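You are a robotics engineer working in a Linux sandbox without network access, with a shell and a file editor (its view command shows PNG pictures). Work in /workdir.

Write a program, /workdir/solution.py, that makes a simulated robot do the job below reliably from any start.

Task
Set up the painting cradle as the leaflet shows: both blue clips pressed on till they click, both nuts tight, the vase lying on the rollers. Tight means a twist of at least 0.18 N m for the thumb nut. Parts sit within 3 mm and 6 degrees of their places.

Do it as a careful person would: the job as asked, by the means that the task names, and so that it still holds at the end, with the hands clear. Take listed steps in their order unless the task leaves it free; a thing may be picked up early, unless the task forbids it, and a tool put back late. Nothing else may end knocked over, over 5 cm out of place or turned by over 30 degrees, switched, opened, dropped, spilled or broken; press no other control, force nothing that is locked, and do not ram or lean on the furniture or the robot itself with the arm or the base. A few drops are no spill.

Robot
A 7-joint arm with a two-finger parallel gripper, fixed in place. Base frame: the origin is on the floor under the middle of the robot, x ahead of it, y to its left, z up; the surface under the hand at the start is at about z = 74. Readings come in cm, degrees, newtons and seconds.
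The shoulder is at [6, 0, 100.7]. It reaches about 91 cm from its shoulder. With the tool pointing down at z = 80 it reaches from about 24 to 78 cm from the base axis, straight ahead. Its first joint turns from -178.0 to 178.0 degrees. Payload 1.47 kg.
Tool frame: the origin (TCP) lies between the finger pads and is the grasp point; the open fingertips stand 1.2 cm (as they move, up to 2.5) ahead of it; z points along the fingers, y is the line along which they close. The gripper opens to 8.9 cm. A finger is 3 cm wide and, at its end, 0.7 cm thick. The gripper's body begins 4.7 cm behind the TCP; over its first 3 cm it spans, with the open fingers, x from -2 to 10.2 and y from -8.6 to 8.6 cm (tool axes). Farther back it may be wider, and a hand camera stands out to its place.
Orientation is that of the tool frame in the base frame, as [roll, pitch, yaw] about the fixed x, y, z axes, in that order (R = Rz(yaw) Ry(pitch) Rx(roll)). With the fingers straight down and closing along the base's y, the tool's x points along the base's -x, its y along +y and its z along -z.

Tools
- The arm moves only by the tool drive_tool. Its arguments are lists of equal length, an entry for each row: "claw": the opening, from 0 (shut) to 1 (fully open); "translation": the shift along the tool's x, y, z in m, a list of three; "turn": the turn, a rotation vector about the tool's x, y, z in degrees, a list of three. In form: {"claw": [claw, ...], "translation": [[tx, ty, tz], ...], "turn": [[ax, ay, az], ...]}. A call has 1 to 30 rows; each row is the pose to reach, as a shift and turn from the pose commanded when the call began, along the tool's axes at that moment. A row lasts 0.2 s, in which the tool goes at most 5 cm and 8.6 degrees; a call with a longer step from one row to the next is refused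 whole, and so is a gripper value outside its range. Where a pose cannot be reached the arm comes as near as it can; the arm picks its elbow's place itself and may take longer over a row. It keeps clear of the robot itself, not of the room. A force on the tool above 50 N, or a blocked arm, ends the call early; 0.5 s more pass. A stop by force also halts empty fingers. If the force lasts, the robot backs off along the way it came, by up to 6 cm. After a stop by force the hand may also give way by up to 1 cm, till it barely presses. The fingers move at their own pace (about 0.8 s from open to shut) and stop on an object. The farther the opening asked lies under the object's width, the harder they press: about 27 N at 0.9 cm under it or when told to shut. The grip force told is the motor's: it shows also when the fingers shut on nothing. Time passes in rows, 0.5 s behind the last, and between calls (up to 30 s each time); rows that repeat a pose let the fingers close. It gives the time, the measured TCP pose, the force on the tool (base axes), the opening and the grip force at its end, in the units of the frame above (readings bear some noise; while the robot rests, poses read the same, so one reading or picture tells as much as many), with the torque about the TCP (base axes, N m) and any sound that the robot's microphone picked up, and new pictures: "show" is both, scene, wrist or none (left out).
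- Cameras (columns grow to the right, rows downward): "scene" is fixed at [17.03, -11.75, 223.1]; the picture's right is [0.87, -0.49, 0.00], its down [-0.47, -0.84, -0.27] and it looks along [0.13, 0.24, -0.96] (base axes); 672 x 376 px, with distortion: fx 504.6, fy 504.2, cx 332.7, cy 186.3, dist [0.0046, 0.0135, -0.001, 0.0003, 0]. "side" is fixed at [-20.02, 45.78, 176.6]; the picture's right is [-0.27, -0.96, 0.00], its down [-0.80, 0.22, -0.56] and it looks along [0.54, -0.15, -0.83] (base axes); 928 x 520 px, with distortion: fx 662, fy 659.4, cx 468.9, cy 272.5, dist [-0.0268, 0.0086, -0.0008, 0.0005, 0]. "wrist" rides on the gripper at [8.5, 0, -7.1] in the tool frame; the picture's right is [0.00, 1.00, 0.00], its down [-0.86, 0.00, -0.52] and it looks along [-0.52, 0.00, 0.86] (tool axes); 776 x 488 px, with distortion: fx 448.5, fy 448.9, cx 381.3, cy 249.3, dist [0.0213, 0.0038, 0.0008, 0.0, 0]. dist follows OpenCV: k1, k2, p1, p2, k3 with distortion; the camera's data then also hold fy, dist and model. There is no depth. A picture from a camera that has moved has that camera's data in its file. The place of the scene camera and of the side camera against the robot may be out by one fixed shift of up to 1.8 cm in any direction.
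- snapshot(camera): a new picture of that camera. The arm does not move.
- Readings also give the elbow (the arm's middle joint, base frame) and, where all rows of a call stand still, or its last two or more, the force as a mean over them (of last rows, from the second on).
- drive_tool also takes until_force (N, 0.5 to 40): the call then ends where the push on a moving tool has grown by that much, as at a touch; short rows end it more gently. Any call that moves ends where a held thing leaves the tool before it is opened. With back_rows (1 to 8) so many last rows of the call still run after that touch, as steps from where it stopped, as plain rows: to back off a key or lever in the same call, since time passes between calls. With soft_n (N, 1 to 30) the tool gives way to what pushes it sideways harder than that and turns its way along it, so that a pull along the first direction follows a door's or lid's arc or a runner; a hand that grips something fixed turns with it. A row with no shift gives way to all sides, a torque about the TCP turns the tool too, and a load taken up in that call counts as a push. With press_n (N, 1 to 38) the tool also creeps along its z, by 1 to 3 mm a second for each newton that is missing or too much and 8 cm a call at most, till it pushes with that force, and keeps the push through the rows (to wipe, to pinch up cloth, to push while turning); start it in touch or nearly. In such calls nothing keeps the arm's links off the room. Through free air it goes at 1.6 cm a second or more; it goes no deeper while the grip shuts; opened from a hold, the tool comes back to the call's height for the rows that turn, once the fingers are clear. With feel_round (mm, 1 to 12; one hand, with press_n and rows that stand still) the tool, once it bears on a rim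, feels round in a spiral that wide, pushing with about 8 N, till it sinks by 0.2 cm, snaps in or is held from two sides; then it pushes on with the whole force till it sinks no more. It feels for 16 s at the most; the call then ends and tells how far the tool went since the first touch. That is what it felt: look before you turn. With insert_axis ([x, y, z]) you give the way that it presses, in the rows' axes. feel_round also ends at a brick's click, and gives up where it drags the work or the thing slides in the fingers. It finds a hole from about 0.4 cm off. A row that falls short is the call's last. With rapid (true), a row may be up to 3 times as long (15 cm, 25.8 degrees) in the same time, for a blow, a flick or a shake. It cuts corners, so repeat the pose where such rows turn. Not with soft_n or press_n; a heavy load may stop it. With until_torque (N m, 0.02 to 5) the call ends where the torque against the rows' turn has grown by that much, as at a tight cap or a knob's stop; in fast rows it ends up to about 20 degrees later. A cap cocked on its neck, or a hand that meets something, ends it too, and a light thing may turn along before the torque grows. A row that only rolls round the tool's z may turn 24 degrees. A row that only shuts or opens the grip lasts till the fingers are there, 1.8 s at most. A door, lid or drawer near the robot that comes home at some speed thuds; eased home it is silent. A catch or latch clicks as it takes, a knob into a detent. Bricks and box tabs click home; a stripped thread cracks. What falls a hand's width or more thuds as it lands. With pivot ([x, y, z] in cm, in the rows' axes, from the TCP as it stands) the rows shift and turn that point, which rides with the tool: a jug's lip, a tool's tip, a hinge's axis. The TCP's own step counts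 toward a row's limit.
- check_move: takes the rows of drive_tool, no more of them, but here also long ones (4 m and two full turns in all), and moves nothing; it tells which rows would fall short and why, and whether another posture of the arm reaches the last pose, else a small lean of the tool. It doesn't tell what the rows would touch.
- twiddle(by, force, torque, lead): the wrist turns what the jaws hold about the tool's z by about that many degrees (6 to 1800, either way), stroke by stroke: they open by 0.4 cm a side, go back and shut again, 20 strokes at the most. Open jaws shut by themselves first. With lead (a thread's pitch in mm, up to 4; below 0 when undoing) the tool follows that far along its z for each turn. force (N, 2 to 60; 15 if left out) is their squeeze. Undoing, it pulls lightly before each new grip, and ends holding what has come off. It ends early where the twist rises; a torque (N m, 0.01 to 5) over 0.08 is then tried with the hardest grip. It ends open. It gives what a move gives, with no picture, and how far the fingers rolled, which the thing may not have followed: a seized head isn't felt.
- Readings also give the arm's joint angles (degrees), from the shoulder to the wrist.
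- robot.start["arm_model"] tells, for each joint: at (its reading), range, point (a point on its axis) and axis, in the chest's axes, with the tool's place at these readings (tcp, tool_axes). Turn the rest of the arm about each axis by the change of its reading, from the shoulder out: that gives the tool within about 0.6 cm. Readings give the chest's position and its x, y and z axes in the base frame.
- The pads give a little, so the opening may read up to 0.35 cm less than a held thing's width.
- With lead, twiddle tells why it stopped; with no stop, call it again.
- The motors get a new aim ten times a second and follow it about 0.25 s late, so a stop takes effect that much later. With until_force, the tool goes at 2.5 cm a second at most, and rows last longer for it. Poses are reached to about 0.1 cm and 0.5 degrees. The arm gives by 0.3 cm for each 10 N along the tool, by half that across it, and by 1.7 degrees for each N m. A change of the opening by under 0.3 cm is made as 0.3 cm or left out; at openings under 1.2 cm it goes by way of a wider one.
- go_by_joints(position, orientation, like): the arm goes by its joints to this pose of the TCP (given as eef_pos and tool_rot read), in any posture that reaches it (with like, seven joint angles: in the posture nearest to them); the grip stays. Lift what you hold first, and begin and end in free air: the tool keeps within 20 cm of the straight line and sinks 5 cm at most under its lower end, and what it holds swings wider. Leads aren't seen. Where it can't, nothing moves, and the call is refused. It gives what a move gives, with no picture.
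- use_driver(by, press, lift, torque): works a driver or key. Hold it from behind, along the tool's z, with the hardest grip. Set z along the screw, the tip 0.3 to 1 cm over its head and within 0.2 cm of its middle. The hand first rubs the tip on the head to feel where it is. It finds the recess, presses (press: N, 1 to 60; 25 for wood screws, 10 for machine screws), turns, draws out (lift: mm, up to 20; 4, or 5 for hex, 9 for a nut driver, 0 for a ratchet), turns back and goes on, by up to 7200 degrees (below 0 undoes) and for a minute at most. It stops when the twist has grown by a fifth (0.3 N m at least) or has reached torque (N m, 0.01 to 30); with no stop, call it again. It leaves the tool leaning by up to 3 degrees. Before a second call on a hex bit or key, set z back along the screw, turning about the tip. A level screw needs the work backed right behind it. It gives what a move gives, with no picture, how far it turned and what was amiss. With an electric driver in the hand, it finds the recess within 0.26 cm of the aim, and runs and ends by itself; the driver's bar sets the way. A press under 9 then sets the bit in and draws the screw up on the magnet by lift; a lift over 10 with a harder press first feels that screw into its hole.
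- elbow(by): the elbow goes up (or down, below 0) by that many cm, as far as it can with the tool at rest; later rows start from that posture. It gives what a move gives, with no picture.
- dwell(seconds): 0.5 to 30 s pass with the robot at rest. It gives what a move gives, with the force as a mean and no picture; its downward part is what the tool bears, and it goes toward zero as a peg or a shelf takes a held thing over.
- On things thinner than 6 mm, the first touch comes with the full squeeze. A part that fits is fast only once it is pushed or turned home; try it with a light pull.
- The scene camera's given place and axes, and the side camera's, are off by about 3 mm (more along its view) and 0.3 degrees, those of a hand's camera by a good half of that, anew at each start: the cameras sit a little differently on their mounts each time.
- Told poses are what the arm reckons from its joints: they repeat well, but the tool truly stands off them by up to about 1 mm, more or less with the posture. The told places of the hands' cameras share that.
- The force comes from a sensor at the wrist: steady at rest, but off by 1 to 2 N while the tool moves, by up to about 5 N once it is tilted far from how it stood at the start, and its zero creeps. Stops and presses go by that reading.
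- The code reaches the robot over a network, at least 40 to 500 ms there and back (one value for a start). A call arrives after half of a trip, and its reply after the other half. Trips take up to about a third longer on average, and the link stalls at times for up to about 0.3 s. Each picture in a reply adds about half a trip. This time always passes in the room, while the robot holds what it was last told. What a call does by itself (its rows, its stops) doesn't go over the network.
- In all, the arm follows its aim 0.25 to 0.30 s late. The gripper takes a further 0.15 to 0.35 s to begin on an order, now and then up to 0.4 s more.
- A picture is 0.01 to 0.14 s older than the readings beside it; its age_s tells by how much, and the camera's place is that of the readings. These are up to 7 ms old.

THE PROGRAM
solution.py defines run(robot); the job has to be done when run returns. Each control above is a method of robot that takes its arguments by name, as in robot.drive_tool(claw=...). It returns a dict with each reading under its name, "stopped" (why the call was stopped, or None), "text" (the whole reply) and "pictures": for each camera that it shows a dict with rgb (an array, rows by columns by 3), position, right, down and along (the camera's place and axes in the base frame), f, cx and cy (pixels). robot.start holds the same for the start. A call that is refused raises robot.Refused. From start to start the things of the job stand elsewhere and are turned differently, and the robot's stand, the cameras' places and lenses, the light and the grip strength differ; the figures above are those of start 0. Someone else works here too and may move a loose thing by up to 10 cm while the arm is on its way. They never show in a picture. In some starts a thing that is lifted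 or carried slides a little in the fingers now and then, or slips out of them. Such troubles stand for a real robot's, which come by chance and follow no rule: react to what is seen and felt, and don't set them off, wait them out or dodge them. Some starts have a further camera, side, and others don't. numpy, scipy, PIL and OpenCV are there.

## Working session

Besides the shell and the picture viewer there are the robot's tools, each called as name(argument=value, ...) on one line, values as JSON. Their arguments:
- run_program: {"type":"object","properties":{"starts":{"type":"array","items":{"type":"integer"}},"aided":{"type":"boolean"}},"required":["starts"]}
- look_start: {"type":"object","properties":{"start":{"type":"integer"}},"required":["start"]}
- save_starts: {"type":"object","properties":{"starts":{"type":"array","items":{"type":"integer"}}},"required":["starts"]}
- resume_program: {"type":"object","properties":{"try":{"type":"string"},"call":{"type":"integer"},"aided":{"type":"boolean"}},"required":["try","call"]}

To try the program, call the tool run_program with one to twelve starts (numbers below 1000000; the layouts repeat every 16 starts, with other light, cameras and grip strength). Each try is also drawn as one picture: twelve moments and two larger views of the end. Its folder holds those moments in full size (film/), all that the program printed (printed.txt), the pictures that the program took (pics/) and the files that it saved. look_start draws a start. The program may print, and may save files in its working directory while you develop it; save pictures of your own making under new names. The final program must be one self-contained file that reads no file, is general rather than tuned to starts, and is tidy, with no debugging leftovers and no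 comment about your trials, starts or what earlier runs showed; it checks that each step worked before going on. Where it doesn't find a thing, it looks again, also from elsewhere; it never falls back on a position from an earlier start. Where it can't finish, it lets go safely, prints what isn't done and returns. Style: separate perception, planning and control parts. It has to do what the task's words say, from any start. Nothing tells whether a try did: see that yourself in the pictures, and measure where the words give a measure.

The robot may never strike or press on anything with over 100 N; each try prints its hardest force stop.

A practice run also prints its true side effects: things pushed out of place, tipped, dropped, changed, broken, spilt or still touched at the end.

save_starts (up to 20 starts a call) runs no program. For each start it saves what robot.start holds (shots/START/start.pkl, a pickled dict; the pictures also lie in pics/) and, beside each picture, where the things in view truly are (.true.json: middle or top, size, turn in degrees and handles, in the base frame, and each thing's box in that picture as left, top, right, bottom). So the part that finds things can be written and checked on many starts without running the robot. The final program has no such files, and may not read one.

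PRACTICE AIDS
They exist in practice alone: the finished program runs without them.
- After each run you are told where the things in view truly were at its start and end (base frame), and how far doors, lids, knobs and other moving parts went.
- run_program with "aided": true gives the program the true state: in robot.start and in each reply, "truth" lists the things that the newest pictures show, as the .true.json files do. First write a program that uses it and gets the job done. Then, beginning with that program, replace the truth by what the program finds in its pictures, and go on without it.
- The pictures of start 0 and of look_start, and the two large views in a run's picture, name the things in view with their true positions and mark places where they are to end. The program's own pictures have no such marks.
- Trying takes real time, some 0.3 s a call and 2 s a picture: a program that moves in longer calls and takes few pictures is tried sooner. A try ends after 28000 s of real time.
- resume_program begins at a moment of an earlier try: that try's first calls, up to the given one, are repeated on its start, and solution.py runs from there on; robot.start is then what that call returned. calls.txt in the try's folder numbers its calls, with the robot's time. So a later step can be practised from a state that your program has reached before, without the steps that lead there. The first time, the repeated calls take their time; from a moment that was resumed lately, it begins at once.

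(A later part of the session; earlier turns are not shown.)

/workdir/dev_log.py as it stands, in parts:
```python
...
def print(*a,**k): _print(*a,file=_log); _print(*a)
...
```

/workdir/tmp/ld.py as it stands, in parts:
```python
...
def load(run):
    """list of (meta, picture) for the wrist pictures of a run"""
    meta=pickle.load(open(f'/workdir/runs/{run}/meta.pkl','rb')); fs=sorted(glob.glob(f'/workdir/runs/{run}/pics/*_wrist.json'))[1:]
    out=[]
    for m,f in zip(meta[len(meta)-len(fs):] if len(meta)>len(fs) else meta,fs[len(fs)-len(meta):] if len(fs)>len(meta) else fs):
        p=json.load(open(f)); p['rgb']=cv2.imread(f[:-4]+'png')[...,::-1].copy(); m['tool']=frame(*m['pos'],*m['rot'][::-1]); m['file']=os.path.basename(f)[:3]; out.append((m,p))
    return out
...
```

```bash
cd /workdir && cat src/50_planning.py src/60_control.py
```

```text
# ======================================================================
# Planning: reach, grasps, routes
# ======================================================================

def excess(value, limit):
    return np.maximum(value - limit, 0.0)


def posture(poses):
    """How the arm takes tool poses with its elbow up.

    Returns the strain, which is infinite out of reach, and the places of wrist and elbow.
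    """
    x, z = poses[..., :3, 0], poses[..., :3, 2]
    neck = poses[..., :3, 3] - WRIST_BACK * z - SHOULDER
    offset = ahead = unit(np.cross(z, np.cross(UP, neck)))
    side = np.cross(z, ahead)
    for _ in range(3):
        wrist = neck - WRIST_ASIDE * offset
        reach, out = norm(wrist, axis=-1), unit(wrist * [1, 1, 0])
        bend = np.arccos(np.clip((FOREARM ** 2 + reach ** 2 - UPPER_ARM ** 2) / (2 * FOREARM * reach), -1, 1))
        slope = (np.arcsin(wrist[..., 2] / reach) - bend)[..., None]
        fifth = out * np.cos(slope - FOREARM_KINK) + UP * np.sin(slope - FOREARM_KINK)
        along, across = dot(fifth, ahead), dot(fifth, side)
        swing = np.arctan(across * along / (along ** 2 + 0.05))[..., None]
        offset = ahead * np.cos(swing) + side * np.sin(swing)
    roll = np.degrees(np.arccos(np.clip(dot(x, offset), -1, 1)))
    twist = np.abs(across) / np.sqrt(along ** 2 + 0.03)
    strain = 0.25 * excess(reach, 60) + 0.15 * excess(24, reach) + 0.002 * roll + 0.02 * excess(roll, 120) + twist ** 2
    within = (reach < 63.8) & (reach > 16) & (roll < 155) & (twist < 1.4)
    elbow = wrist - FOREARM * (out * np.cos(slope) + UP * np.sin(slope))
    return np.where(within, strain, np.inf), wrist + SHOULDER, elbow + SHOULDER


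def hand_room(poses, opening, solids):
    """The least room that fingers and hand have at each pose, beyond what they need."""
    balls = hand_balls(opening)
    need = balls[:, 3] + np.where(balls[:, 3] < 0.7, 0.08, 0.6)
    chunks = np.array_split(poses.reshape(-1, 4, 4), poses.size // 4000 + 1)
    room = [(solids.distance(apply(chunk, balls[:, :3])) - need).min(axis=-1) for chunk in chunks]
    return np.concatenate(room).reshape(poses.shape[:-2])


def arm_strain(poses, world):
    """The strain of each pose; infinite also where the forearm would meet something."""
    strain, wrist, elbow = posture(poses)
    links = np.stack([wrist + share * (elbow - wrist) for share in (0, 0.2, 0.4, 0.6)], axis=-2)
    tall = sum((thing.solids for thing in world.things if thing.kind in (LEAFLET, VASE)), world.table.solids)
    return np.where(tall.distance(links).min(axis=-1) > 6.5, strain, np.inf)


def lean(pose):
    """How far the tool leans from straight down."""
    return np.degrees(np.arccos(np.clip(-pose[..., 2, 2], -1, 1)))


def equivalents(kind, pose):
    """The poses, turned about the vertical, that are the same to a part."""
    upright = abs(pose[2, 2]) > 0.9
    if kind.axis == 2 and upright:
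        angles = range(0, 360, 15)
    else:
        angles = (0, 180) if upright or kind is PILLAR else (0,)
    return np.array([spun(pose, angle, apply(pose, kind.middle)) for angle in angles])


def grasps(part):
    """Poses of the tool in the part's frame, with what each costs."""
    kind, found, costs = part.kind, [], []
    spot = frame(*apply(part.pose, [0, 0, kind.hold]), heading(part.pose[:3, 1]) - 90)
    tilts = (0, 5, 10, 15, 20, 25, 30, 35, 40, 45, 50, 57, 65, 72)
    for tilt, sign, flip, (rank, dip) in itertools.product(tilts, (1, -1), (0, 180), enumerate(kind.dips)):
        sin, cos = np.sin(np.radians(tilt)), np.cos(np.radians(tilt))
        centred = 1.0 if dip >= 1.5 else excess(1.0, tilt / 25)
        bite = dip if dip >= 1.5 else (dip - 1.5 * centred * sin) / (cos + (1 - centred) * sin)
        if bite < 0.28 or (tilt == 0 and sign < 0):
            continue
        aside = sign * (1 - centred) * (1.5 - bite)
        tool = spot @ HAND_DOWN @ frame(pitch=sign * tilt) @ frame(aside, yaw=flip)
        tool = tool @ frame(-REST_OVERHANG * (kind is REST), 0, bite - fingertip(kind.width))
        found.append(inv(part.pose) @ tool)
        costs.append(0.012 * tilt + 0.25 * rank)
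    return np.array(found), np.array(costs)


REST_OVERHANG = 4.0
BACK_OFF, CLEAR_LIFT = 7.0, 2.5


def end_costs(poses, kind, openings, rise, solids, world):
    """What it costs to take or leave a part at each tool pose, and the best opening for it."""
    back, raised = poses @ frame(z=-BACK_OFF), shifted(poses, z=rise)
    costs = np.max([arm_strain(way, world) for way in (poses, back, raised)], axis=0)
    chosen, reached = np.zeros(costs.shape), np.isfinite(costs)
    if not reached.any():
        return costs, chosen
    poses = poses[reached]
    solids = solids.near(poses[0, :3, 3], 35)
    lifted = np.min([hand_room(shifted(poses, z=z), kind.width, solids) for z in (rise / 2, rise)], axis=0)
    crowding = []
    for rank, opening in enumerate(openings):
        ways = [poses @ frame(z=fingertip(kind.width) - fingertip(opening) - z) for z in (0, 2.5, BACK_OFF)]
        room = np.min([lifted] + [hand_room(way, opening, solids) for way in ways], axis=0)
        crowding.append(np.where(room > 0, 0.3 * rank + 0.5 * excess(1.0, room), np.inf))
    costs[reached] += np.min(crowding, axis=0)
    chosen[reached] = np.array(openings)[np.argmin(crowding, axis=0)]
    return costs, chosen


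@dataclass
class Transfer:
    """How to bring a part from where it lies to a goal."""
    cost: float
    grasp: np.ndarray       # the tool in the part's frame
    source: np.ndarray      # the part's pose, among its equivalents
    goal: np.ndarray
    opening: float
    release: float


def plan_transfer(part, goals, rise, world, most_lean=40.0):
    """The best grasp that suits both the part's place and one of the goals, or None."""
    kind, sources = part.kind, equivalents(part.kind, part.pose)
    tools, costs = grasps(part)
    usable = lean(goals[0] @ tools) <= most_lean
    tools, costs = tools[usable], costs[usable]
    if not usable.any():
        return None
    solids = world.obstacles(without=[part])
    openings = [min(kind.width + extra, FULL_OPENING) for extra in (2.6, 1.4, 0.8)]
    releases = [kind.width + extra for extra in (1.4, 0.6)]
    take, opening = end_costs(sources @ tools[:, None], kind, openings, CLEAR_LIFT, solids, world)
    usable = np.isfinite(take).any(axis=1)
    if not usable.any():
        return None
    tools, costs, take, opening = tools[usable], costs[usable], take[usable], opening[usable]
    ends = goals @ tools[:, None]
    leave, release = end_costs(ends, kind, releases, rise, solids, world)
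    facing = dot(ends[..., :3, 0], unit((ends[..., :3, 3] - world.base.middle) * [1, 1, 0]))
    leave += 0.02 * lean(ends) - 0.2 * facing
    costs = costs + take.min(axis=1) + leave.min(axis=1)
    best = np.argmin(costs)
    if not np.isfinite(costs[best]):
        return None
    i, j = take[best].argmin(), leave[best].argmin()
    return Transfer(costs[best], tools[best], sources[i], goals[j], opening[best, i], release[best, j])


def free_spots(world, part):
    """Bare places on the table in easy reach, the nearest to the part first."""
    xs, ys = (np.arange(-half, half, 2.0) for half in world.table.half)
    spots = apply(world.table.pose, box(xs, ys, [0.5]))
    radius = norm(spots[:, :2] - SHOULDER[:2], axis=1)
    size = np.abs(part.kind.corners[:, :2]).max()
    room = world.solids(without=[part]).distance(spots) - size
    good = world.table.holds(spots, size + 4) & (radius > 32) & (radius < 64) & (room > 2)
    costs = norm(spots - part.middle, axis=1) + 8 * excess(7, room) + 2 * excess(radius, 58)
    return spots[good][np.argsort(costs[good])] - [0, 0, 0.5]


def polar(pose):
    """A tool pose as bearing, radius, height, its lean (two numbers) and its roll."""
    arm = pose[:3, 3] - SHOULDER
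    local = inv(frame(yaw=heading(arm)) @ HAND_DOWN) @ pose
    tilt = unit(np.cross(UP, local[:3, 2])) * lean(pose)
    roll = heading((inv(nudge([0, 0, 0, *tilt])) @ local)[:3, 0])
    return np.array([heading(arm), norm(arm[:2]), pose[2, 3], tilt[0], tilt[1], roll])


def from_polar(bearing, radius, z, tilt_x=0.0, tilt_y=0.0, roll=0.0):
    place = frame(*SHOULDER[:2], z, bearing) @ frame(radius)
    return place @ HAND_DOWN @ nudge([0, 0, 0, tilt_x, tilt_y, 0]) @ frame(yaw=roll)


def sweep(start, end):
    """Poses between two polar ones, each a row apart."""
    change = end - start
    length = norm([np.radians(change[0]) * max(start[1], end[1]), change[1], change[2]])
    turn = abs(change[0] - change[5]) + norm(change[3:5]) + 0.3 * abs(change[5])
    count = int(np.ceil(max(length / 3.0, turn / 7.5, 1e-6)))
    return [from_polar(*(start + change * k / count)) for k in range(1, count + 1)]


def plan_route(start, end, opening, world, load=None, without=()):
    """The lowest free way between two tool poses. load is the held part in the tool's frame."""
    first, last = polar(start), polar(end)
    solids = world.obstacles(without)
    skin = apply(load.pose, load.kind.skin) if load else np.zeros((1, 3))

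    def room(poses):
        return np.minimum(hand_room(poses, opening, solids), solids.distance(apply(poses, skin)).min(axis=-1))

    ends = np.array([start, end])
    spare = np.minimum(room(ends) - 0.1, 0.2)
    choices = itertools.product(world.table.z + np.arange(4, 56, 3), (99, 66, 58, 50, 42))
    tried = set()
    for height, radius in sorted(choices, key=lambda choice: choice[0] - 0.25 * min(choice[1], 70)):
        vias = [np.r_[p[0], np.clip(p[1], 30, radius), max(p[2], height), p[3:]] for p in (first, last)]
        if (key := tuple(np.ravel(vias))) in tried:
            continue
        tried.add(key)
        legs = [sweep(a, b) for a, b in zip([first] + vias, vias + [last])]
        poses = np.array(sum(legs, []))
        away = norm(poses[:, None, :2, 3] - ends[:, :2, 3], axis=2)
        need = np.minimum((spare + 0.2 * away).min(axis=1), 2.0)
        if np.isfinite(arm_strain(poses[:-1], world)).all() and (room(poses) >= need).all():
            return legs[0] + legs[0][-1:] + legs[1] + legs[1][-1:] + legs[2]
    raise Trouble("no free way for the arm")


def plan_look(target, distance, world, mount, roll=0.0, slant=0.0, side=0.0, without=()):
    """A free tool pose whose camera sees the target from a distance.

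    It comes as near as it can to the wanted roll of the hand, the slant of the view, and
    the side that the camera looks from, counted from the robot's side.
    """
    bearing, poses, costs = heading(target - SHOULDER), [], []
    for far, turn, tip, around in itertools.product((1, 1.25, 1.5), (0, 30, -30, 60, -60), (0, 15, -15, 30, 45),
                                                    (0, 40, -40, 80, -80)):
        aim = frame(*target, bearing + side + around) @ frame(pitch=-slant - tip) @ frame(yaw=-side - around)
        poses.append(aim @ frame(z=far * distance, yaw=-90 - roll - turn, roll=180) @ inv(mount))
        costs.append(4 * (far - 1) + 0.015 * abs(turn) + 0.03 * abs(tip) + 0.005 * abs(around))
    poses = np.array(poses)
    costs += arm_strain(poses, world) + np.where(hand_room(poses, FULL_OPENING, world.obstacles()) > 3, 0, np.inf)
    blockers = world.solids(without)
    for index in np.argsort(costs)[:np.isfinite(costs).sum()]:
        if not blockers.hide((poses[index] @ mount)[:3, 3], np.array([target])).any():
            return poses[index]
    raise Trouble("no place to look from")


# ======================================================================
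# Control: the arm and its camera
# ======================================================================

class Slipped(Trouble):
    """The held part has left the fingers."""


class Arm:
    """Moves the tool through poses in the base frame and keeps the newest readings."""

    def __init__(self, robot):
        self.robot, self.opening = robot, FULL_OPENING
        self.read(robot.start)

    def read(self, reply, aim=None):
        """Takes in a reply. Rows count from the commanded pose, which the readings scatter about."""
        roll, pitch, yaw = reply["tool_rot"]
        self.pose = frame(*reply["eef_pos"], yaw, pitch, roll)
        self.force, self.width = np.array(reply["contact_force"]), reply["gripper_width"]
        self.joints, self.elbow = reply["joint angles"], np.array(reply["elbow"])
        self.stopped, self.text = reply["stopped"], reply["text"]
        self.aim = self.pose if aim is None or self.stopped else aim @ nudge(0.3 * difference(aim, self.pose))

    def drive(self, poses, **options):
        rows = np.array([difference(self.aim, pose) for pose in poses])
        reply = self.robot.drive_tool(claw=[float(np.clip(self.opening / FULL_OPENING, 0, 1))] * len(rows),
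                                      translation=(rows[:, :3] / 100).tolist(), turn=rows[:, 3:].tolist(), **options)
        self.read(reply, None if "press_n" in options else poses[-1])

    def follow(self, poses):
        """Goes through free air; anything that stops it is trouble."""
        for chunk in np.array_split(np.array(poses + poses[-1:]), len(poses) // 26 + 1):
            self.drive(chunk)
            miss = difference(self.pose, chunk[-1])
            if self.stopped or norm(miss[:3]) > 1.0 or norm(miss[3:]) > 4:
                raise Trouble(f"the arm did not get there ({self.stopped or 'out of reach'})")

    def move(self, pose, step=3.0):
        self.follow(straight(self.aim, pose, step))

    def probe(self, pose, force, step=0.3):
        """Goes towards a pose till it meets a force; tells whether it did."""
        step = max(step, norm(pose[:3, 3] - self.aim[:3, 3]) / 28)
        self.drive(straight(self.aim, pose, step), until_force=force)
        return bool(self.stopped)

    def feel_in(self, force, width):
        """Presses straight down and feels round, width millimetres wide, for the way in."""
        self.drive([self.aim] * 3, press_n=force, feel_round=width, insert_axis=(-UP @ self.aim[:3, :3]).tolist())

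    def jaws(self, opening):
        self.opening = min(opening, FULL_OPENING)
        self.drive([self.aim])

    def raise_elbow(self):
        if self.elbow[2] < posture(self.pose)[2][2] - 4:
            self.read(self.robot.elbow(by=30), self.aim)

    def twiddle(self, by, **options):
        self.read(self.robot.twiddle(by=by, **options))
        self.opening = self.width


class Camera:
    """The hand's camera, with what has been learnt of its light and its mount."""

    def __init__(self, arm):
        self.arm, self.light, self.error = arm, Light(), np.zeros(6)
        self.mount = inv(arm.pose) @ View(arm.robot.start["pictures"]["wrist"], self.light).told

    def picture(self):
        return self.arm.robot.snapshot(camera="wrist")["pictures"]["wrist"]

    def view(self, picture=None):
        blind = finger_solids(round(self.arm.width, 1)).grown(0.15).at(self.arm.pose)
        return View(picture or self.picture(), self.light, self.error, blind)

    def tool(self, view):
        """Where the tool stood when the view was taken."""
        return view.told @ inv(self.mount)
```

```bash
cd /workdir && cat src/70_job.py; cat dev_log.py; cat build.sh; cat tmp/lg.sh; cat tmp/tp.py; cat tmp/ov.py
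```

```text
# ======================================================================
# The job
# ======================================================================

OVERVIEW = (38.0, 125.0, 0.0, 45.0, 0.0)
TABLE_SPOTS = [(-42, -10), (-42, 12), (-20, 12), (-20, -12), (0, -12), (20, -12), (20, 12), (42, 12), (42, -10)]
STOCK = [(CHEEK_TRAY, 1), (CHEEK, 2), (ROLLER_TRAY, 1), (ROLLER, 2), (REST, 1), (CUP, 1), (PAN, 1), (CLIP, 2),
         (VASE, 1), (NUT, 2), (PILLAR, 2)]
SQUEEZE = 0.9
HOVER = 1.5
SQUARED = (0.3, 0.3, 1e-4, 1e-4, 1e-4, 1e-4)
IN_HAND = (0.6, 0.03, 0.3, 0.3, 8.0, 0.5)


class Job:
    def __init__(self, robot):
        self.arm = Arm(robot)
        self.camera = Camera(self.arm)
        self.world = None
        self.held = None        # the part between the fingers, in the tool's frame

    # ---- getting about

    def go(self, pose, without=()):
        arm = self.arm
        opening = self.held.kind.width if self.held else max(arm.width, arm.opening)
        arm.follow(plan_route(arm.aim, pose, opening, self.world, self.held, without))
        arm.raise_elbow()

    def look_at(self, target, distance, **wishes):
        self.arm.opening = FULL_OPENING
        self.go(plan_look(target, distance, self.world, self.camera.mount, **wishes))
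        return self.camera.view()

    # ---- finding things

    def overview(self):
        """Finds the table, the leaflet and the base from high above, near the robot."""
        arm, camera = self.arm, self.camera
        arm.move(shifted(arm.pose, z=max(118 - arm.pose[2, 3], 0.1)))
        start = polar(arm.aim)
        start[5] = arm.joints[6] + wrap(start[5] - arm.joints[6])
        arm.follow(sweep(start, np.r_[start[0], OVERVIEW]))
        arm.raise_elbow()
        picture = camera.picture()
        camera.light = measure_light(picture)
        views = [camera.view(picture)]
        middle = find_table(views, TABLE_HEIGHT).pose[:3, 3]
        arm.follow(sweep(polar(arm.aim), np.r_[heading(middle - SHOULDER), OVERVIEW]))
        views.append(camera.view())
        self.world = world = World(find_table(views, TABLE_HEIGHT))
        world.things += find(LEAFLET, 1, views, world)
        world.base, = find(BASE, 1, views, world)
        return views

    def survey(self):
        views = self.overview()
        world, camera = self.world, self.camera
        round_base = [self.look_at(apply(world.base.pose, [0, 0, BASE_TOP]), 30, roll=roll, slant=slant,
                                   side=180 - roll, without=world.parts())
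                      for roll, slant in ((120, 25), (45, 25), (-45, 25), (-120, 25), (0, 0))]
        camera.error, world.base = calibrate(world.base, round_base, world.solids(without=[world.base]))
        for view in views:
            view.pose = view.told @ nudge(camera.error)
        for x, y in TABLE_SPOTS:
            views.append(self.look_at(apply(world.table.pose, [x, y, 0]), 44, without=world.parts()))
        world.table = find_table(views, world.base.pose[2, 3])
        world.things = [refit(leaflet, views + round_base, NOTHING) for leaflet in world.things]
        take_stock(world, views, STOCK)

    def search(self, spot):
        """Looks round a spot for what is missing."""
        world = self.world
        wanted = [(kind, count - sum(step.kind is kind for step in world.done)) for kind, count in STOCK]
        views = [self.look_at(spot, 36, slant=slant, side=side, without=world.parts())
                 for slant, side in ((20, 60), (20, -60))]
        take_stock(world, views, wanted)

    # ---- taking a part

    def take(self, part, transfer):
        arm, world, kind = self.arm, self.world, part.kind
        others = world.solids(without=[part] + world.of(ROLLER_TRAY))
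        arm.opening = transfer.opening
        self.go(transfer.source @ transfer.grasp @ frame(z=-BACK_OFF))
        seen = refit(Part(kind, transfer.source), [self.camera.view()], others, 0.6, level_spread(kind))
        if seen.score < LEAST_SCORE:
            raise Trouble(f"the {kind.name} is not where it was")
        grasp = seen.pose @ transfer.grasp
        arm.move(grasp @ frame(z=-BACK_OFF + 1))
        if arm.probe(grasp, 8):
            raise Trouble(f"the fingers met something on the way to the {kind.name}")
        again = refit(seen, [self.camera.view()], others, 0.4, level_spread(kind))
        if again.score < 0.6 * seen.score or gap(again.pose, seen.pose) > 0.4:
            raise Trouble(f"the {kind.name} has moved")
        arm.jaws(kind.width - SQUEEZE)
        if abs(arm.width - kind.width) > 0.45:
            raise Trouble(f"the fingers did not close on the {kind.name}")
        view = self.camera.view()
        tool = self.camera.tool(view)
        gripped = Part(kind, tool @ inv(transfer.grasp))
        gripped = Part(kind, shifted(gripped.pose, z=seen.middle[2] - gripped.middle[2]))
        gripped = refit(gripped, [view], others, 0.3, SQUARED)
        self.held = Part(kind, inv(tool) @ gripped.pose)
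        self.sighting = self.sight_held(view)
        world.things.remove(part)
        arm.move(shifted(arm.aim, z=CLEAR_LIFT), 0.8)

    def sight_held(self, view):
        """The held part's pose in the tool's frame, from one view alone."""
        tool, kind = self.camera.tool(view), self.held.kind
        part = refit(Part(kind, tool @ self.held.pose), [view], NOTHING, 0.4, IN_HAND, tool @ frame(z=1.0))
        return Part(kind, inv(tool) @ part.pose, part.score)

    # ---- putting it in its place

    def put(self, step, transfer):
        arm, world, kind = self.arm, self.world, step.kind
        place = inv(world.base.pose) @ transfer.goal
        self.go(shifted(transfer.goal @ inv(self.held.pose), z=step.travel + HOVER))
        view = self.camera.view()
        self.sight_held(view)
        blockers = world.solids(without=[world.base]) + self.held.solids.at(arm.pose).grown(0.1)
        world.base = refit(world.base, [view], blockers, 0.5)
        seat = world.base.pose @ place @ inv(self.held.pose)
        arm.move(shifted(seat, z=step.travel + 0.5))
        arm.probe(shifted(seat, z=-0.4), 8)
        short = arm.pose[2, 3] - seat[2, 3]
        log('short',short,(arm.pose[:3,3]-seat[:3,3]))
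        if short > 0.25 and kind is not NUT and kind is not CLIP:
            arm.feel_in(18, 3)
            short = arm.pose[2, 3] - seat[2, 3]
            log('short',short,(arm.pose[:3,3]-seat[:3,3]))
        if kind is CLIP:
            arm.probe(shifted(seat, z=-1.2), 35, 0.1)
        elif kind is NUT:
            arm.twiddle(1080, lead=1.0, torque=0.25)
        elif short > 0.25:
            raise Trouble(f"the {kind.name} does not go in")
        arm.jaws(transfer.release)
        self.held = None
        world.done.append(step)
        arm.move(arm.aim @ frame(z=-BACK_OFF), 1.5)
        self.camera.view()

    def do(self, step):
        for _ in range(3):
            try:
                return self.attempt(step)
            except Trouble:
                if self.held:
                    raise
                self.arm.move(self.arm.aim @ frame(z=-BACK_OFF))
                self.world.things.remove(self.chosen)
                self.search(self.chosen.middle)

    def attempt(self, step):
        world = self.world
        goals = equivalents(step.kind, world.base.pose @ step.place)
        plans = [(plan_transfer(part, goals, step.travel + HOVER, world, 1 if step.kind is NUT else 40), part)
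                 for part in world.of(step.kind)]
        transfer, part = min((plan for plan in plans if plan[0]), key=lambda plan: plan[0].cost)
        self.chosen = part
        self.take(part, transfer)
        self.put(step, transfer)


def level_spread(kind):
    """How a part that rests on a level may shift and turn in a fit."""
    return ON_LEVEL[:5] + (0.01 if kind.axis == 2 else ON_LEVEL[5],)


def run(robot):
    job = Job(robot)
    job.survey()
    for step in leaflet_steps():
        job.do(step)


# ---- development only ----
import pickle, time as _time, traceback
np.set_printoptions(precision=2,suppress=True,linewidth=200)
_log=open('log.txt','w',buffering=1); _print=print
def print(*a,**k): _print(*a,file=_log); _print(*a)
def log(*a): _print(*a,file=_log)
TRUE={'vase':'half painted vase'}
class Logged:
    def __init__(s, robot):
        s._r=robot; s.start=robot.start; s.Refused=robot.Refused; s.n=0; s.meta=[]; s.last=robot.start; s.truth=robot.start.get('truth') or []; s.label=''
    def __getattr__(s,name):
        f=getattr(s._r,name)
        def call(**kw):
            s.n+=1
            try: r=f(**kw)
            except Exception as e:
                log(f'  #{s.n} {name} REFUSED {e}'); raise
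            if 'eef_pos' in r:
                s.last=r
                keys=('time_s','eef_pos','tool_rot','contact_force','ft_torque','gripper_width','gripper_force','joint angles','elbow','chest')
                extra=' | '.join(l for l in r['text'].split('\n') if l and not l.startswith(keys+('joints allow','mean force')))
                o={k:(np.round(v,2).tolist() if not isinstance(v,str) else v) for k,v in kw.items() if k not in('claw','translation','turn','like','position','orientation')}
                log(f"  #{s.n} {name[:5]} {len(kw.get('claw',[]))} {o or ''} t{r['time_s']:.0f} p{r['eef_pos']} r{r['tool_rot']} F{r['contact_force']} w{r['gripper_width']} g{r['gripper_force']} J{[round(j) for j in r['joint angles']]} {extra}".replace(', ',','))
            elif name!='snapshot': log(f'  #{s.n} {name}',{k:v for k,v in r.items() if k not in('pictures','truth')})
            if r.get('pictures'):
                s.truth=r.get('truth') or []
                s.meta.append(dict(n=s.n,label=s.label,pos=s.last['eef_pos'],rot=s.last['tool_rot'],width=s.last['gripper_width'],truth=r.get('truth')))
                pickle.dump(s.meta,open('meta.pkl','wb'))
            return r
        return call
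R=None; J=None
def versus(part):
    ts=[t for t in R.truth if t['name']==TRUE.get(part.kind.name,part.kind.name)]
    if not ts: return ''
    t=min(ts,key=lambda t:norm(part.middle-t['centre'])); yaw=wrap(2*(heading(part.pose[:3,0])-t['yaw']+90*(part.kind in(CHEEK,CLIP))))/2
    return f"err{part.middle-t['centre']} {yaw*(part.kind.axis!=2):.1f} tilt{t['tilt']}"
_refit=refit; QUIET=[True]
def refit(part,views,blockers,*a,**k):
    r=_refit(part,views,blockers,*a,**k)
    if not QUIET[0]:
        d=np.r_[r.middle-part.middle,Rotation.from_matrix(r.pose[:3,:3]@part.pose[:3,:3].T).as_rotvec(degrees=True)]
        log(f'    @{R.n} {traceback.extract_stack()[-2].name} {part.kind.name} s{r.score:.2f} d{d} {versus(r)}')
    return r
_find=find
def find(kind,*a,**k):
    q=QUIET[0]; QUIET[0]=True; r=_find(kind,*a,**k); QUIET[0]=q
    log(f'    @{R.n} find {kind.name}',[(p.middle.round(1).tolist(),round(float(p.score),2)) for p in r]); return r
def _wrap(name):
    f=getattr(Job,name)
    def g(s,*a,**k):
        global J; J=s
        log(f'> {name} @{R.n}',*[x.kind.name if hasattr(x,'kind') else x.name if isinstance(x,Kind) else f'cost{x.cost:.1f} lean{lean(x.source@x.grasp):.0f}/{lean(x.goal@x.grasp):.0f} open{x.opening:.1f}/{x.release:.1f}' if isinstance(x,Transfer) else '' for x in a])
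        if name=='take': QUIET[0]=False; pickle.dump((s.camera.light.cast,s.camera.light.level,s.camera.error,s.camera.mount),open('cam.pkl','wb'))
        try: return f(s,*a,**k)
        except Trouble as e: log(f'! {name} {type(e).__name__}: {e}'); raise
    setattr(Job,name,g)
for _n in ('survey','take','put','stage','search','recover','check','tighten','click'):
    if hasattr(Job,_n): _wrap(_n)
_run=run
def run(robot):
    global R; R=Logged(robot); t=_time.process_time()
    try: _run(R)
    except Exception: log(traceback.format_exc())
    log('cpu',_time.process_time()-t)
#!/bin/bash
# usage: build.sh [dev files...]
cd /workdir; cat src/*.py > tmp/sol.py; cat tmp/sol.py "$@" > solution.py
#!/bin/bash
# lg.sh RUN [from-call] [lines] [width]: compact log
d=$(ls -d /workdir/runs/$1* | tail -1)
awk -v f="${2:-0}" 'match($0,/[#@][0-9]+/){n=substr($0,RSTART+1,RLENGTH-1)+0} n>=f' $d/log.txt | sed -e 's/the force on the tool changed by as much as was asked.*got/FORCE/' -e 's/ J\[[^]]*\]//' -e "s/'until_force'/uf/" -e 's/ drive / d/' | cut -c1-${4:-200} | head -${3:-60}
from tw import *
W=pickle.load(open('tmp/worlds.pkl','rb')); K={k.name:k for k in NAMES.values()}
def world(s):
    tp,th,P=W[s]; P=[Part(K[n],p) for n,p in P]; b=[p for p in P if p.kind is BASE][0]; P.remove(b); return World(Table(tp,th),b,P)
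def one(s):
    w=world(s); out=[]; t0=time.time()
    for st in leaflet_steps():
        p=min((p for p in w.things if p.kind is st.kind),key=lambda p:norm(p.middle-SHOULDER))
        tr=plan_transfer(p,equivalents(st.kind,w.base.pose@st.place),st.travel+2,w,0.1 if st.kind is NUT else 40)
        r=norm(p.middle[:2]-SHOULDER[:2]); n=st.kind.name.split()[-1]
        if tr is None: out.append(f'{n} r{r:.0f} NONE')
        else:
            a,b=tr.source@tr.grasp,tr.goal@tr.grasp
            try: rt=plan_route(shifted(a,z=2.5),shifted(b,z=st.travel+2),st.kind.width,w,Part(st.kind,inv(tr.grasp)),[p]); rs=''
            except Trouble: rs='NOROUTE'
            if rs or lean(a)>12 and st.kind is not VASE: out.append(f'{n} r{r:.0f} t{lean(a):.0f} {rs}')
        w.things.remove(p); w.done.append(st)
    return f'{s} {time.time()-t0:.0f}s '+'; '.join(out)
if __name__=='__main__':
    from multiprocessing import Pool
    for s in Pool(2).imap(one,sorted(W)): print(s)
"""ov.py RUN call... : pictures with the truth's edges drawn"""
from ld import *
def loadrun(run):
    D=load(run); c,l,e,mount=pickle.load(open(f'/workdir/runs/{run}/cam.pkl','rb')); L=Light(c,l)
    return {m['n']:(m,mkview(m,p,L,e)) for m,p in D},mount
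def true_parts(m): return [part_of(t) for t in m['truth'] or [] if t['name'] in NAMES and (t['tilt']<3)]
if __name__=='__main__':
    D,mount=loadrun(sys.argv[1]); ims=[]; ns=[int(a) for a in sys.argv[2:] if a.isdigit()]
    size=(776,488) if len(ns)<=4 else (517,325) if len(ns)<=9 else (388,244)
    for n in ns:
        m,v=D[n]; ims.append(crop(v,[] if 'raw' in sys.argv else [(p.kind,p.pose) for p in true_parts(m) if p.kind is not LEAFLET],size,text=str(n),box_=1))
    sheet(ims,cols=1552//size[0])
```

```bash
cd /workdir && ls runs tmp start0/pics; cat tmp/ld.py tmp/tw.py tmp/dv.py tmp/plot.py tmp/tq.py; ls runs/014_start8
```

```text
runs:
002_start1
003_start7
004_start7
005_start7
006_start16
006_start18
006_start19
006_start20
007_start17
007_start21
007_start22
007_start23
007_start24
007_start25
007_start26
007_start27
007_start28
007_start29
007_start30
007_start31
008_start8
009_start8
010_start8
011_start8
012_start8
013_start8
014_start8
015_start8
016_start8

start0/pics:
000_scene.json
000_scene.png
000_side.json
000_side.png
000_wrist.json
000_wrist.png

tmp:
a.png
b.png
c.png
cal.py
cal_006_start16.pkl
cal_006_start18.pkl
cal_006_start19.pkl
cal_006_start20.pkl
cal_007_start17.pkl
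cal_007_start21.pkl
cal_007_start22.pkl
cal_007_start24.pkl
cal_007_start25.pkl
cal_007_start26.pkl
cal_007_start27.pkl
cal_007_start29.pkl
cal_007_start30.pkl
cal_007_start31.pkl
col.py
dcam7.npy
dim.py
dv.py
geo.py
k.py
l0.png
l1.png
l2.png
ld.py
lg.sh
lib0.py
m0.png
m1.png
mkw.py
mont.py
ov.py
plot.py
sh.py
sol.py
t1.py
t2.py
t3.py
t4.py
t5.py
t6.py
t7.py
t8.py
tp.py
tq.py
tr.py
tw.py
v.py
worlds.pkl
import sys; sys.path.insert(0,'/workdir/tmp')
from tw import *
import glob,os
def load(run):
    """list of (meta, picture) for the wrist pictures of a run"""
    meta=pickle.load(open(f'/workdir/runs/{run}/meta.pkl','rb')); fs=sorted(glob.glob(f'/workdir/runs/{run}/pics/*_wrist.json'))[1:]
    out=[]
    for m,f in zip(meta[len(meta)-len(fs):] if len(meta)>len(fs) else meta,fs[len(fs)-len(meta):] if len(fs)>len(meta) else fs):
        p=json.load(open(f)); p['rgb']=cv2.imread(f[:-4]+'png')[...,::-1].copy(); m['tool']=frame(*m['pos'],*m['rot'][::-1]); m['file']=os.path.basename(f)[:3]; out.append((m,p))
    return out
def mkview(m,p,light,err=np.zeros(6)): return View(p,light,err,finger_solids(round(m['width'],1)).grown(.15).at(m['tool']))
def truth_of(data):
    T={}
    for m,p in data:
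        for t in m['truth'] or []:
            T[(t['name'],tuple(np.round(np.array(t['centre'])/1.5)))]=t
    P=[]
    for t in T.values():
        q=part_of(t)
        if not any(o.kind is q.kind and gap(o.pose,q.pose)<1 for o in P): P.append(q)
    return P
SURV=[os.path.basename(d) for d in sorted(glob.glob('/workdir/runs/00[67]_start*'),key=lambda d:int(d.split('start')[1])) if os.path.exists(d+'/meta.pkl')]
"""worlds from the truth"""
import sys; sys.path.insert(0,'/workdir/tmp')
from dv import *
import json,time
NAMES={'cradle base':BASE,'drip pan':PAN,'slotted cheek':CHEEK,'rubber roller':ROLLER,'keeper clip':CLIP,'rest pillar':PILLAR,'hand rest':REST,'thumb nut':NUT,'brush cup':CUP,'half painted vase':VASE,'roller holder':ROLLER_TRAY,'leaflet':LEAFLET,'cheek holder':CHEEK_TRAY}
def part_of(t):
    k=NAMES[t['name']]; c=t['centre']; yaw=t['yaw']+(90 if k in(CHEEK,CLIP,CHEEK_TRAY) else 0)
    if k is LEAFLET: return Part(k,frame(c[0],c[1],74,yaw)@frame(0,-9.4))
    return Part(k,frame(c[0],c[1],c[2] if k is ROLLER else t['foot_top_z'][0],yaw))
def truth(s):
    T={}
    for c in ['scene','side','wrist']:
        for t in json.load(open(f'/workdir/shots/{s%16}/pics/000_{c}.true.json'))['things']: T[(t['name'],tuple(t['centre']))]=t
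    return [part_of(t) for t in T.values()]
def world_of(s):
    P=truth(s); b=[p for p in P if p.kind is BASE][0]; P.remove(b)
    y=heading(b.pose[:3,0]); y=-45 if abs(wrap(2*(y+45)))<40 else -90
    tp=frame(*b.pose[:3,3],y)@frame(0,7)
    if not any(p.kind is LEAFLET for p in P): P.append(Part(LEAFLET,tp@frame(2,5.5)))
    return World(Table(tp,np.array([60,29.])),b,P)
if __name__=='__main__':
    for s in range(16):
        w=world_of(s); out=[]; t0=time.time()
        for st in leaflet_steps():
            p=min((p for p in w.things if p.kind is st.kind),key=lambda p:norm(p.middle-SHOULDER))
            tr=plan_transfer(p,equivalents(st.kind,w.base.pose@st.place),st.travel+2,w,0.1 if st.kind is NUT else 40)
            r=norm(p.middle[:2]-SHOULDER[:2]); n=st.kind.name.split()[-1]
            if tr is None: out.append(f'{n} r{r:.0f} NONE')
            else:
                a,b=tr.source@tr.grasp,tr.goal@tr.grasp
                try: rt=plan_route(shifted(a,z=2.5),shifted(b,z=st.travel+2),st.kind.width,w,Part(st.kind,inv(tr.grasp)),[p]); rs=f'{len(rt)}^{max(q[2,3] for q in rt):.0f}'
                except Trouble: rs='NOROUTE'
                out.append(f'{n} r{r:.0f} t{lean(a):.0f} o{tr.opening-st.kind.width:.1f}/{tr.release-st.kind.width:.1f} c{tr.cost:.1f} {rs}')
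            w.things.remove(p); w.done.append(st)
        print(s,f'{time.time()-t0:.0f}s','; '.join(out))
import sys; sys.path.insert(0,'/workdir/tmp')
import sol; from sol import *
import pickle
np.set_printoptions(precision=3,suppress=True,linewidth=170)
def crop(view,parts,size=(520,390),pad=25,text='',blockers=Solids(),box_=None):
    P=[]
    for k,p in parts:
        pts,_,_=visible_edges(k,p,view,blockers,3.0); P.append(view.project(apply(p,pts)))
    A=np.vstack(P) if P else np.zeros((0,2))
    if box_ is not None or len(A)==0: lo,hi=np.array([0,0]),view.size
    else: lo=np.maximum(A.min(0)-pad,0).astype(int); hi=(A.max(0)+pad).astype(int)
    im=np.clip(255*(view.rgb[lo[1]:hi[1],lo[0]:hi[0],::-1]/(1.7*view.light.level))**.8,0,255).astype(np.uint8); sc=min(size[0]/im.shape[1],size[1]/im.shape[0])
    im=cv2.resize(im,None,fx=sc,fy=sc,interpolation=cv2.INTER_CUBIC)
    for u in A: cv2.circle(im,tuple((((u-lo+.5)*sc-.5)*16).astype(int).tolist()),10,(0,255,0),-1,cv2.LINE_AA,4)
    o=np.zeros((size[1],size[0],3),np.uint8); o[:im.shape[0],:im.shape[1]]=im[:size[1],:size[0]]
    cv2.putText(o,text,(3,14),0,.5,(0,255,255),1)
    return o
def sheet(ims,path='/workdir/tmp/a.png',cols=3):
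    ims=list(ims)
    while len(ims)%cols: ims.append(ims[0]*0)
    cv2.imwrite(path,np.vstack([np.hstack(ims[i:i+cols]) for i in range(0,len(ims),cols)]))
def dims(make,d0,poses,views,blockers=Solids(),dsig=.3,spread=(.3,.3,.001,.001,.001,2),reaches=(8,5,3,2,2,2)):
    """make(d)->Kind; joint fit of dims and poses; poses: list of (pose,[views])"""
    d=np.array(d0,float); X=[np.zeros(6) for _ in poses]
    x=np.zeros(len(d)+6*len(poses)); n=len(d)
    for reach in reaches:
        k=make(d0+x[:n]); ms=[]
        for i,p in enumerate(poses):
            for v in views[i]:
                m=match_edges(k,p@nudge(x[n+6*i:n+6*i+6]),v,blockers,reach)
                if len(m.points):
                    e=k.edges; ab=e.end-e.start; t=np.clip(dot(m.points[:,None]-e.start,ab)/(dot(ab,ab)+1e-12),0,1)
                    j=norm(e.start+t[...,None]*ab-m.points[:,None],axis=2).argmin(1); ms.append((i,m,j,t[np.arange(len(j)),j][:,None]))
        def misses(x):
            e=make(d0+x[:n]).edges; out=[]
            for i,m,j,t in ms:
                m.points=e.start[j]*(1-t)+e.end[j]*t; out.append(m.misses(inv(m.view.pose)@poses[i]@nudge(x[n+6*i:n+6*i+6])))
            return np.concatenate(out)
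        w=np.concatenate([m[1].weights for m in ms])
        x,sd=robust_solve(misses,w,x,np.r_[np.full(n,dsig),np.tile(spread,len(poses))],max(.8,reach/3))
    r=misses(x); print(k.name,'dims',d0+x[:n],'sd',sd[:n],'pose',x[n:].reshape(-1,6)[:,[0,1,2,5]].ravel(),'in',np.mean((abs(r)<1)&(w>.1)).round(2),len(r))
    return make(d0+x[:n]),[p@nudge(x[n+6*i:n+6*i+6]) for i,p in enumerate(poses)]
from tp import *
def draw(w,tools=(),text='',sc=4.2,opening=3):
    im=np.full((330,517,3),255,np.uint8); B=inv(w.table.pose)
    def px(p): q=apply(B,p); return np.stack([258+sc*q[...,0],135-sc*q[...,1]],-1).astype(np.int32)
    cv2.polylines(im,[px(apply(w.table.pose,oblong(*w.table.half,0)))],True,(150,150,150))
    for p in w.parts():
        col={'red':(0,0,255),'blue':(255,0,0),'green':(0,160,0),'purple':(200,0,200),'black':(0,0,0),'steel':(120,120,120)}.get(p.kind.colour,(0,120,180))
        cv2.polylines(im,[cv2.convexHull(px(apply(p.pose,p.kind.corners)))],True,col)
        if p.kind is LEAFLET: cv2.polylines(im,[px(apply(p.pose,[[-21,13.5,0],[21,13.5,0]]))],True,col)
    c=tuple(px(SHOULDER).tolist()); cv2.circle(im,c,int(72*sc),(200,200,200)); cv2.circle(im,c,5,(0,0,0),-1)
    for t in tools:
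        b=hand_balls(opening); P=apply(t,b[:,:3]); d=w.obstacles().distance(P)-b[:,3]
        for q,r,e in zip(px(P),b[:,3],d): cv2.circle(im,tuple(q.tolist()),int(r*sc),(0,0,255) if e<.6 and r>.7 else (0,200,0))
    cv2.putText(im,text,(3,320),0,.5,(0,0,0),1); return im
if __name__=='__main__':
    ims=[]
    for s,k in ((3,CHEEK),(4,CHEEK),(14,CHEEK),(14,PAN),(15,PILLAR),(9,ROLLER)):
        w=world(s); best=None
        for p in w.of(k):
            if plan_transfer(p,equivalents(k,w.base.pose@[st for st in leaflet_steps() if st.kind is k][0].place),3,w) is None:
                P=(equivalents(k,p.pose)@grasps(p)[0][:,None]).reshape(-1,4,4); P=P[np.isfinite(arm_strain(P,w))&(lean(P)<55)]
                if len(P): r=hand_room(P,k.width+.8,w.obstacles([p])); best=P[r.argmax()]
        ims.append(draw(w,[] if best is None else [best],f'{s} {k.name}',opening=k.width+.8))
    sheet(ims)
from tp import *
for s in sorted(W):
    w=world(s)
    for st in leaflet_steps():
        p=min((p for p in w.things if p.kind is st.kind),key=lambda p:norm(p.middle-SHOULDER))
        tr=plan_transfer(p,equivalents(st.kind,w.base.pose@st.place),st.travel+2,w,1 if st.kind is NUT else 40)
        if tr is None:
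            tools,c=grasps(p); P=(equivalents(p.kind,p.pose)@tools[:,None]).reshape(-1,4,4); k=p.kind
            a=np.isfinite(posture(P)[0]); b=a&np.isfinite(arm_strain(P,w))&np.isfinite(arm_strain(shifted(P,z=2.5),w))&np.isfinite(arm_strain(P@frame(z=-7),w))
            sol_=w.obstacles([p]); room=hand_room(P,k.width+.8,sol_); room2=np.minimum(room,hand_room(P@frame(z=-7),k.width+.8,sol_))
            near=min(w.parts([p]),key=lambda o:o.solids.distance(p.middle[None]+[0,0,2])[0] if o.kind is not CHEEK_TRAY else 99)
            ends=end_costs(equivalents(st.kind,w.base.pose@st.place)@tools[:,None],k,[k.width+.6],st.travel+2,sol_,w)[0]
            print(s,k.name,f'r{norm(p.middle[:2]-SHOULDER[:2]):.0f} rel{wrap(2*(heading(p.pose[:3,0])-heading(p.middle-SHOULDER)))/2:.0f} T{apply(inv(w.table.pose),p.middle)[:2].round(0)} reach {a.sum()} lean>={lean(P[a]).min() if a.any() else 0:.0f} all {b.sum()} lean>={lean(P[b]).min() if b.any() else 0:.0f} room {room[b].max() if b.any() else 0:.2f} {room2[b].max() if b.any() else 0:.2f} freelean {lean(P[b&(room2>0)]).min() if (b&(room2>0)).any() else -1:.0f} near {near.kind.name} {near.solids.distance(p.middle[None])[0]:.1f} ends {np.isfinite(ends).sum()}')
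        w.things.remove(p); w.done.append(st)
calls.txt
cam.pkl
film
film.png
log.txt
meta.pkl
pics
printed.txt
solution.py
```

View /workdir/start0/pics/000_side.png

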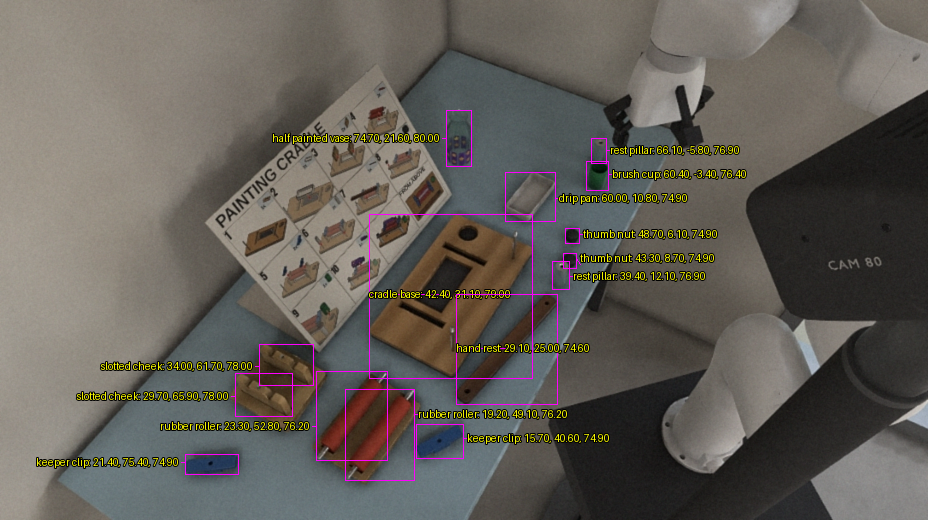

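```bash
cd /workdir && ./build.sh dev_log.py && cd tmp && cd .. && python tmp/tp.py; python tmp/tq.py; cat tmp/mkw.py
```

```text
0 4s clip r77 t25 ; vase r72 t72 NOROUTE
1 4s pan r63 NONE; clip r79 t25 ; pillar r76 t20 ; nut r73 NONE
2 4s cheek r74 t15 ; cheek r78 t25 ; clip r78 t30 ; clip r86 NONE; cup r72 t15 ; vase r48 t72 NOROUTE
3 4s cheek r83 NONE; cheek r85 NONE
4 3s cheek r67 NONE; pillar r73 t15 ; pillar r76 t30 ; nut r31 NONE
5 4s roller r72 t15 ; vase r78 t72 NOROUTE
6 4s cheek r75 t15 ; cheek r76 t20 ; clip r80 NONE; pillar r72 t15 ; vase r44 t72 NOROUTE
8 3s clip r71 t15 ; clip r80 t30 
9 3s roller r69 NONE; nut r77 NONE
10 4s nut r61 NONE
11 3s cheek r79 t20 ; cheek r81 t35 ; pillar r79 t30 
13 4s clip r81 t30 ; vase r43 t72 NOROUTE
14 3s pan r82 NONE; cheek r70 NONE; roller r81 t30 ; pillar r81 t35 ; vase r65 t72 NOROUTE
15 3s cheek r77 t20 ; cheek r79 t25 ; clip r73 t20 ; pillar r83 NONE; vase r65 t65 NOROUTE
1 drip pan r63 rel-50 T[26.  0.] reach 56 lean>=0 all 52 lean>=0 room -0.18 -0.18 freelean -1 near rest pillar 5.8 ends 78
1 thumb nut r73 rel76 T[44. -0.] reach 348 lean>=5 all 318 lean>=5 room 0.40 0.40 freelean 5 near brush cup 5.7 ends 862
2 keeper clip r86 rel-13 T[-49.  -0.] reach 16 lean>=45 all 10 lean>=45 room 0.83 0.83 freelean 45 near roller holder 10.6 ends 56
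3 slotted cheek r83 rel-24 T[-22.  20.] reach 12 lean>=35 all 8 lean>=35 room -1.80 -1.80 freelean -1 near slotted cheek 5.0 ends 40
3 slotted cheek r85 rel-28 T[-28.  20.] reach 4 lean>=50 all 0 lean>=0 room 0.00 0.00 freelean -1 near leaflet 12.0 ends 44
4 slotted cheek r67 rel2 T[-23.  16.] reach 30 lean>=0 all 28 lean>=0 room -0.18 -0.18 freelean -1 near slotted cheek 5.1 ends 28
4 thumb nut r31 rel-54 T[ 11. -20.] reach 822 lean>=0 all 726 lean>=0 room 0.06 0.06 freelean 5 near vase 3.9 ends 834
6 keeper clip r80 rel46 T[-50.   2.] reach 24 lean>=40 all 24 lean>=40 room 0.83 0.83 freelean 40 near roller holder 15.4 ends 60
9 rubber roller r69 rel-31 T[-53.  -3.] reach 80 lean>=0 all 68 lean>=0 room 0.09 0.09 freelean 65 near keeper clip 16.9 ends 174
9 thumb nut r77 rel17 T[27.  5.] reach 192 lean>=15 all 172 lean>=15 room 0.40 0.40 freelean 15 near leaflet 6.1 ends 796
10 thumb nut r61 rel56 T[32.  2.] reach 758 lean>=0 all 656 lean>=0 room 0.40 0.40 freelean 0 near vase 5.9 ends 780
14 drip pan r82 rel-27 T[38. 16.] reach 12 lean>=35 all 8 lean>=35 room -0.50 -0.50 freelean -1 near vase 14.8 ends 78
14 slotted cheek r70 rel-9 T[-29.  11.] reach 28 lean>=0 all 26 lean>=0 room -0.27 -0.27 freelean -1 near slotted cheek 5.0 ends 22
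15 rest pillar r83 rel63 T[27. 18.] reach 82 lean>=30 all 52 lean>=30 room -0.53 -0.53 freelean -1 near leaflet 6.3 ends 722
from ld import *
W={}
for run in SURV:
    D=load(run); T=truth_of(D); L,e,bp,tp,th=pickle.load(open(f'tmp/cal_{run}.pkl','rb'))
    W[int(run.split('start')[1])%16]=(tp,th,[(p.kind.name,p.pose) for p in T])
pickle.dump(W,open('tmp/worlds.pkl','wb'))
```

```bash
cd /workdir && ls shots/3/pics shots/4/pics shots/14/pics shots/15/pics | head -40; python - <<'E'
import cv2,numpy as np,json,os
ims=[]
for s in (3,4,14,15):
    im=cv2.imread(f'shots/{s}/pics/000_scene.png')
    im=np.clip(255*(im/ (2.0*np.median(im)))**.8,0,255).astype(np.uint8)
    ims.append(cv2.resize(im,(776,434)))
cv2.imwrite('tmp/a.png',np.vstack([np.hstack(ims[:2]),np.hstack(ims[2:])]))
for t in json.load(open('shots/3/pics/000_scene.true.json'))['things']:
    if t['name'] in('leaflet','cheek holder','slotted cheek'): print(t)
E
```

```text
shots/14/pics:
000_scene.json
000_scene.png
000_scene.true.json
000_side.json
000_side.png
000_side.true.json
000_wrist.json
000_wrist.png
000_wrist.true.json

shots/15/pics:
000_scene.json
000_scene.png
000_scene.true.json
000_side.json
000_side.png
000_side.true.json
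000_wrist.json
000_wrist.png
000_wrist.true.json

shots/3/pics:
000_scene.json
000_scene.png
000_scene.true.json
000_side.json
000_side.png
000_side.true.json
000_wrist.json
000_wrist.png
000_wrist.true.json

shots/4/pics:
000_scene.json
000_scene.png
000_scene.true.json
000_side.json
000_side.png
000_side.true.json
{'name': 'slotted cheek', 'centre': [31.1, 81.5, 78.0], 'size': [1.2, 9.0, 6.4], 'yaw': -45.0, 'tilt': 0, 'foot_top_z': [74.8, 81.2], 'box': [232, 35, 253, 73]}
{'name': 'slotted cheek', 'centre': [35.3, 77.3, 78.0], 'size': [1.2, 9.0, 6.4], 'yaw': -45.0, 'tilt': 0, 'foot_top_z': [74.8, 81.2], 'box': [253, 42, 270, 79]}
```

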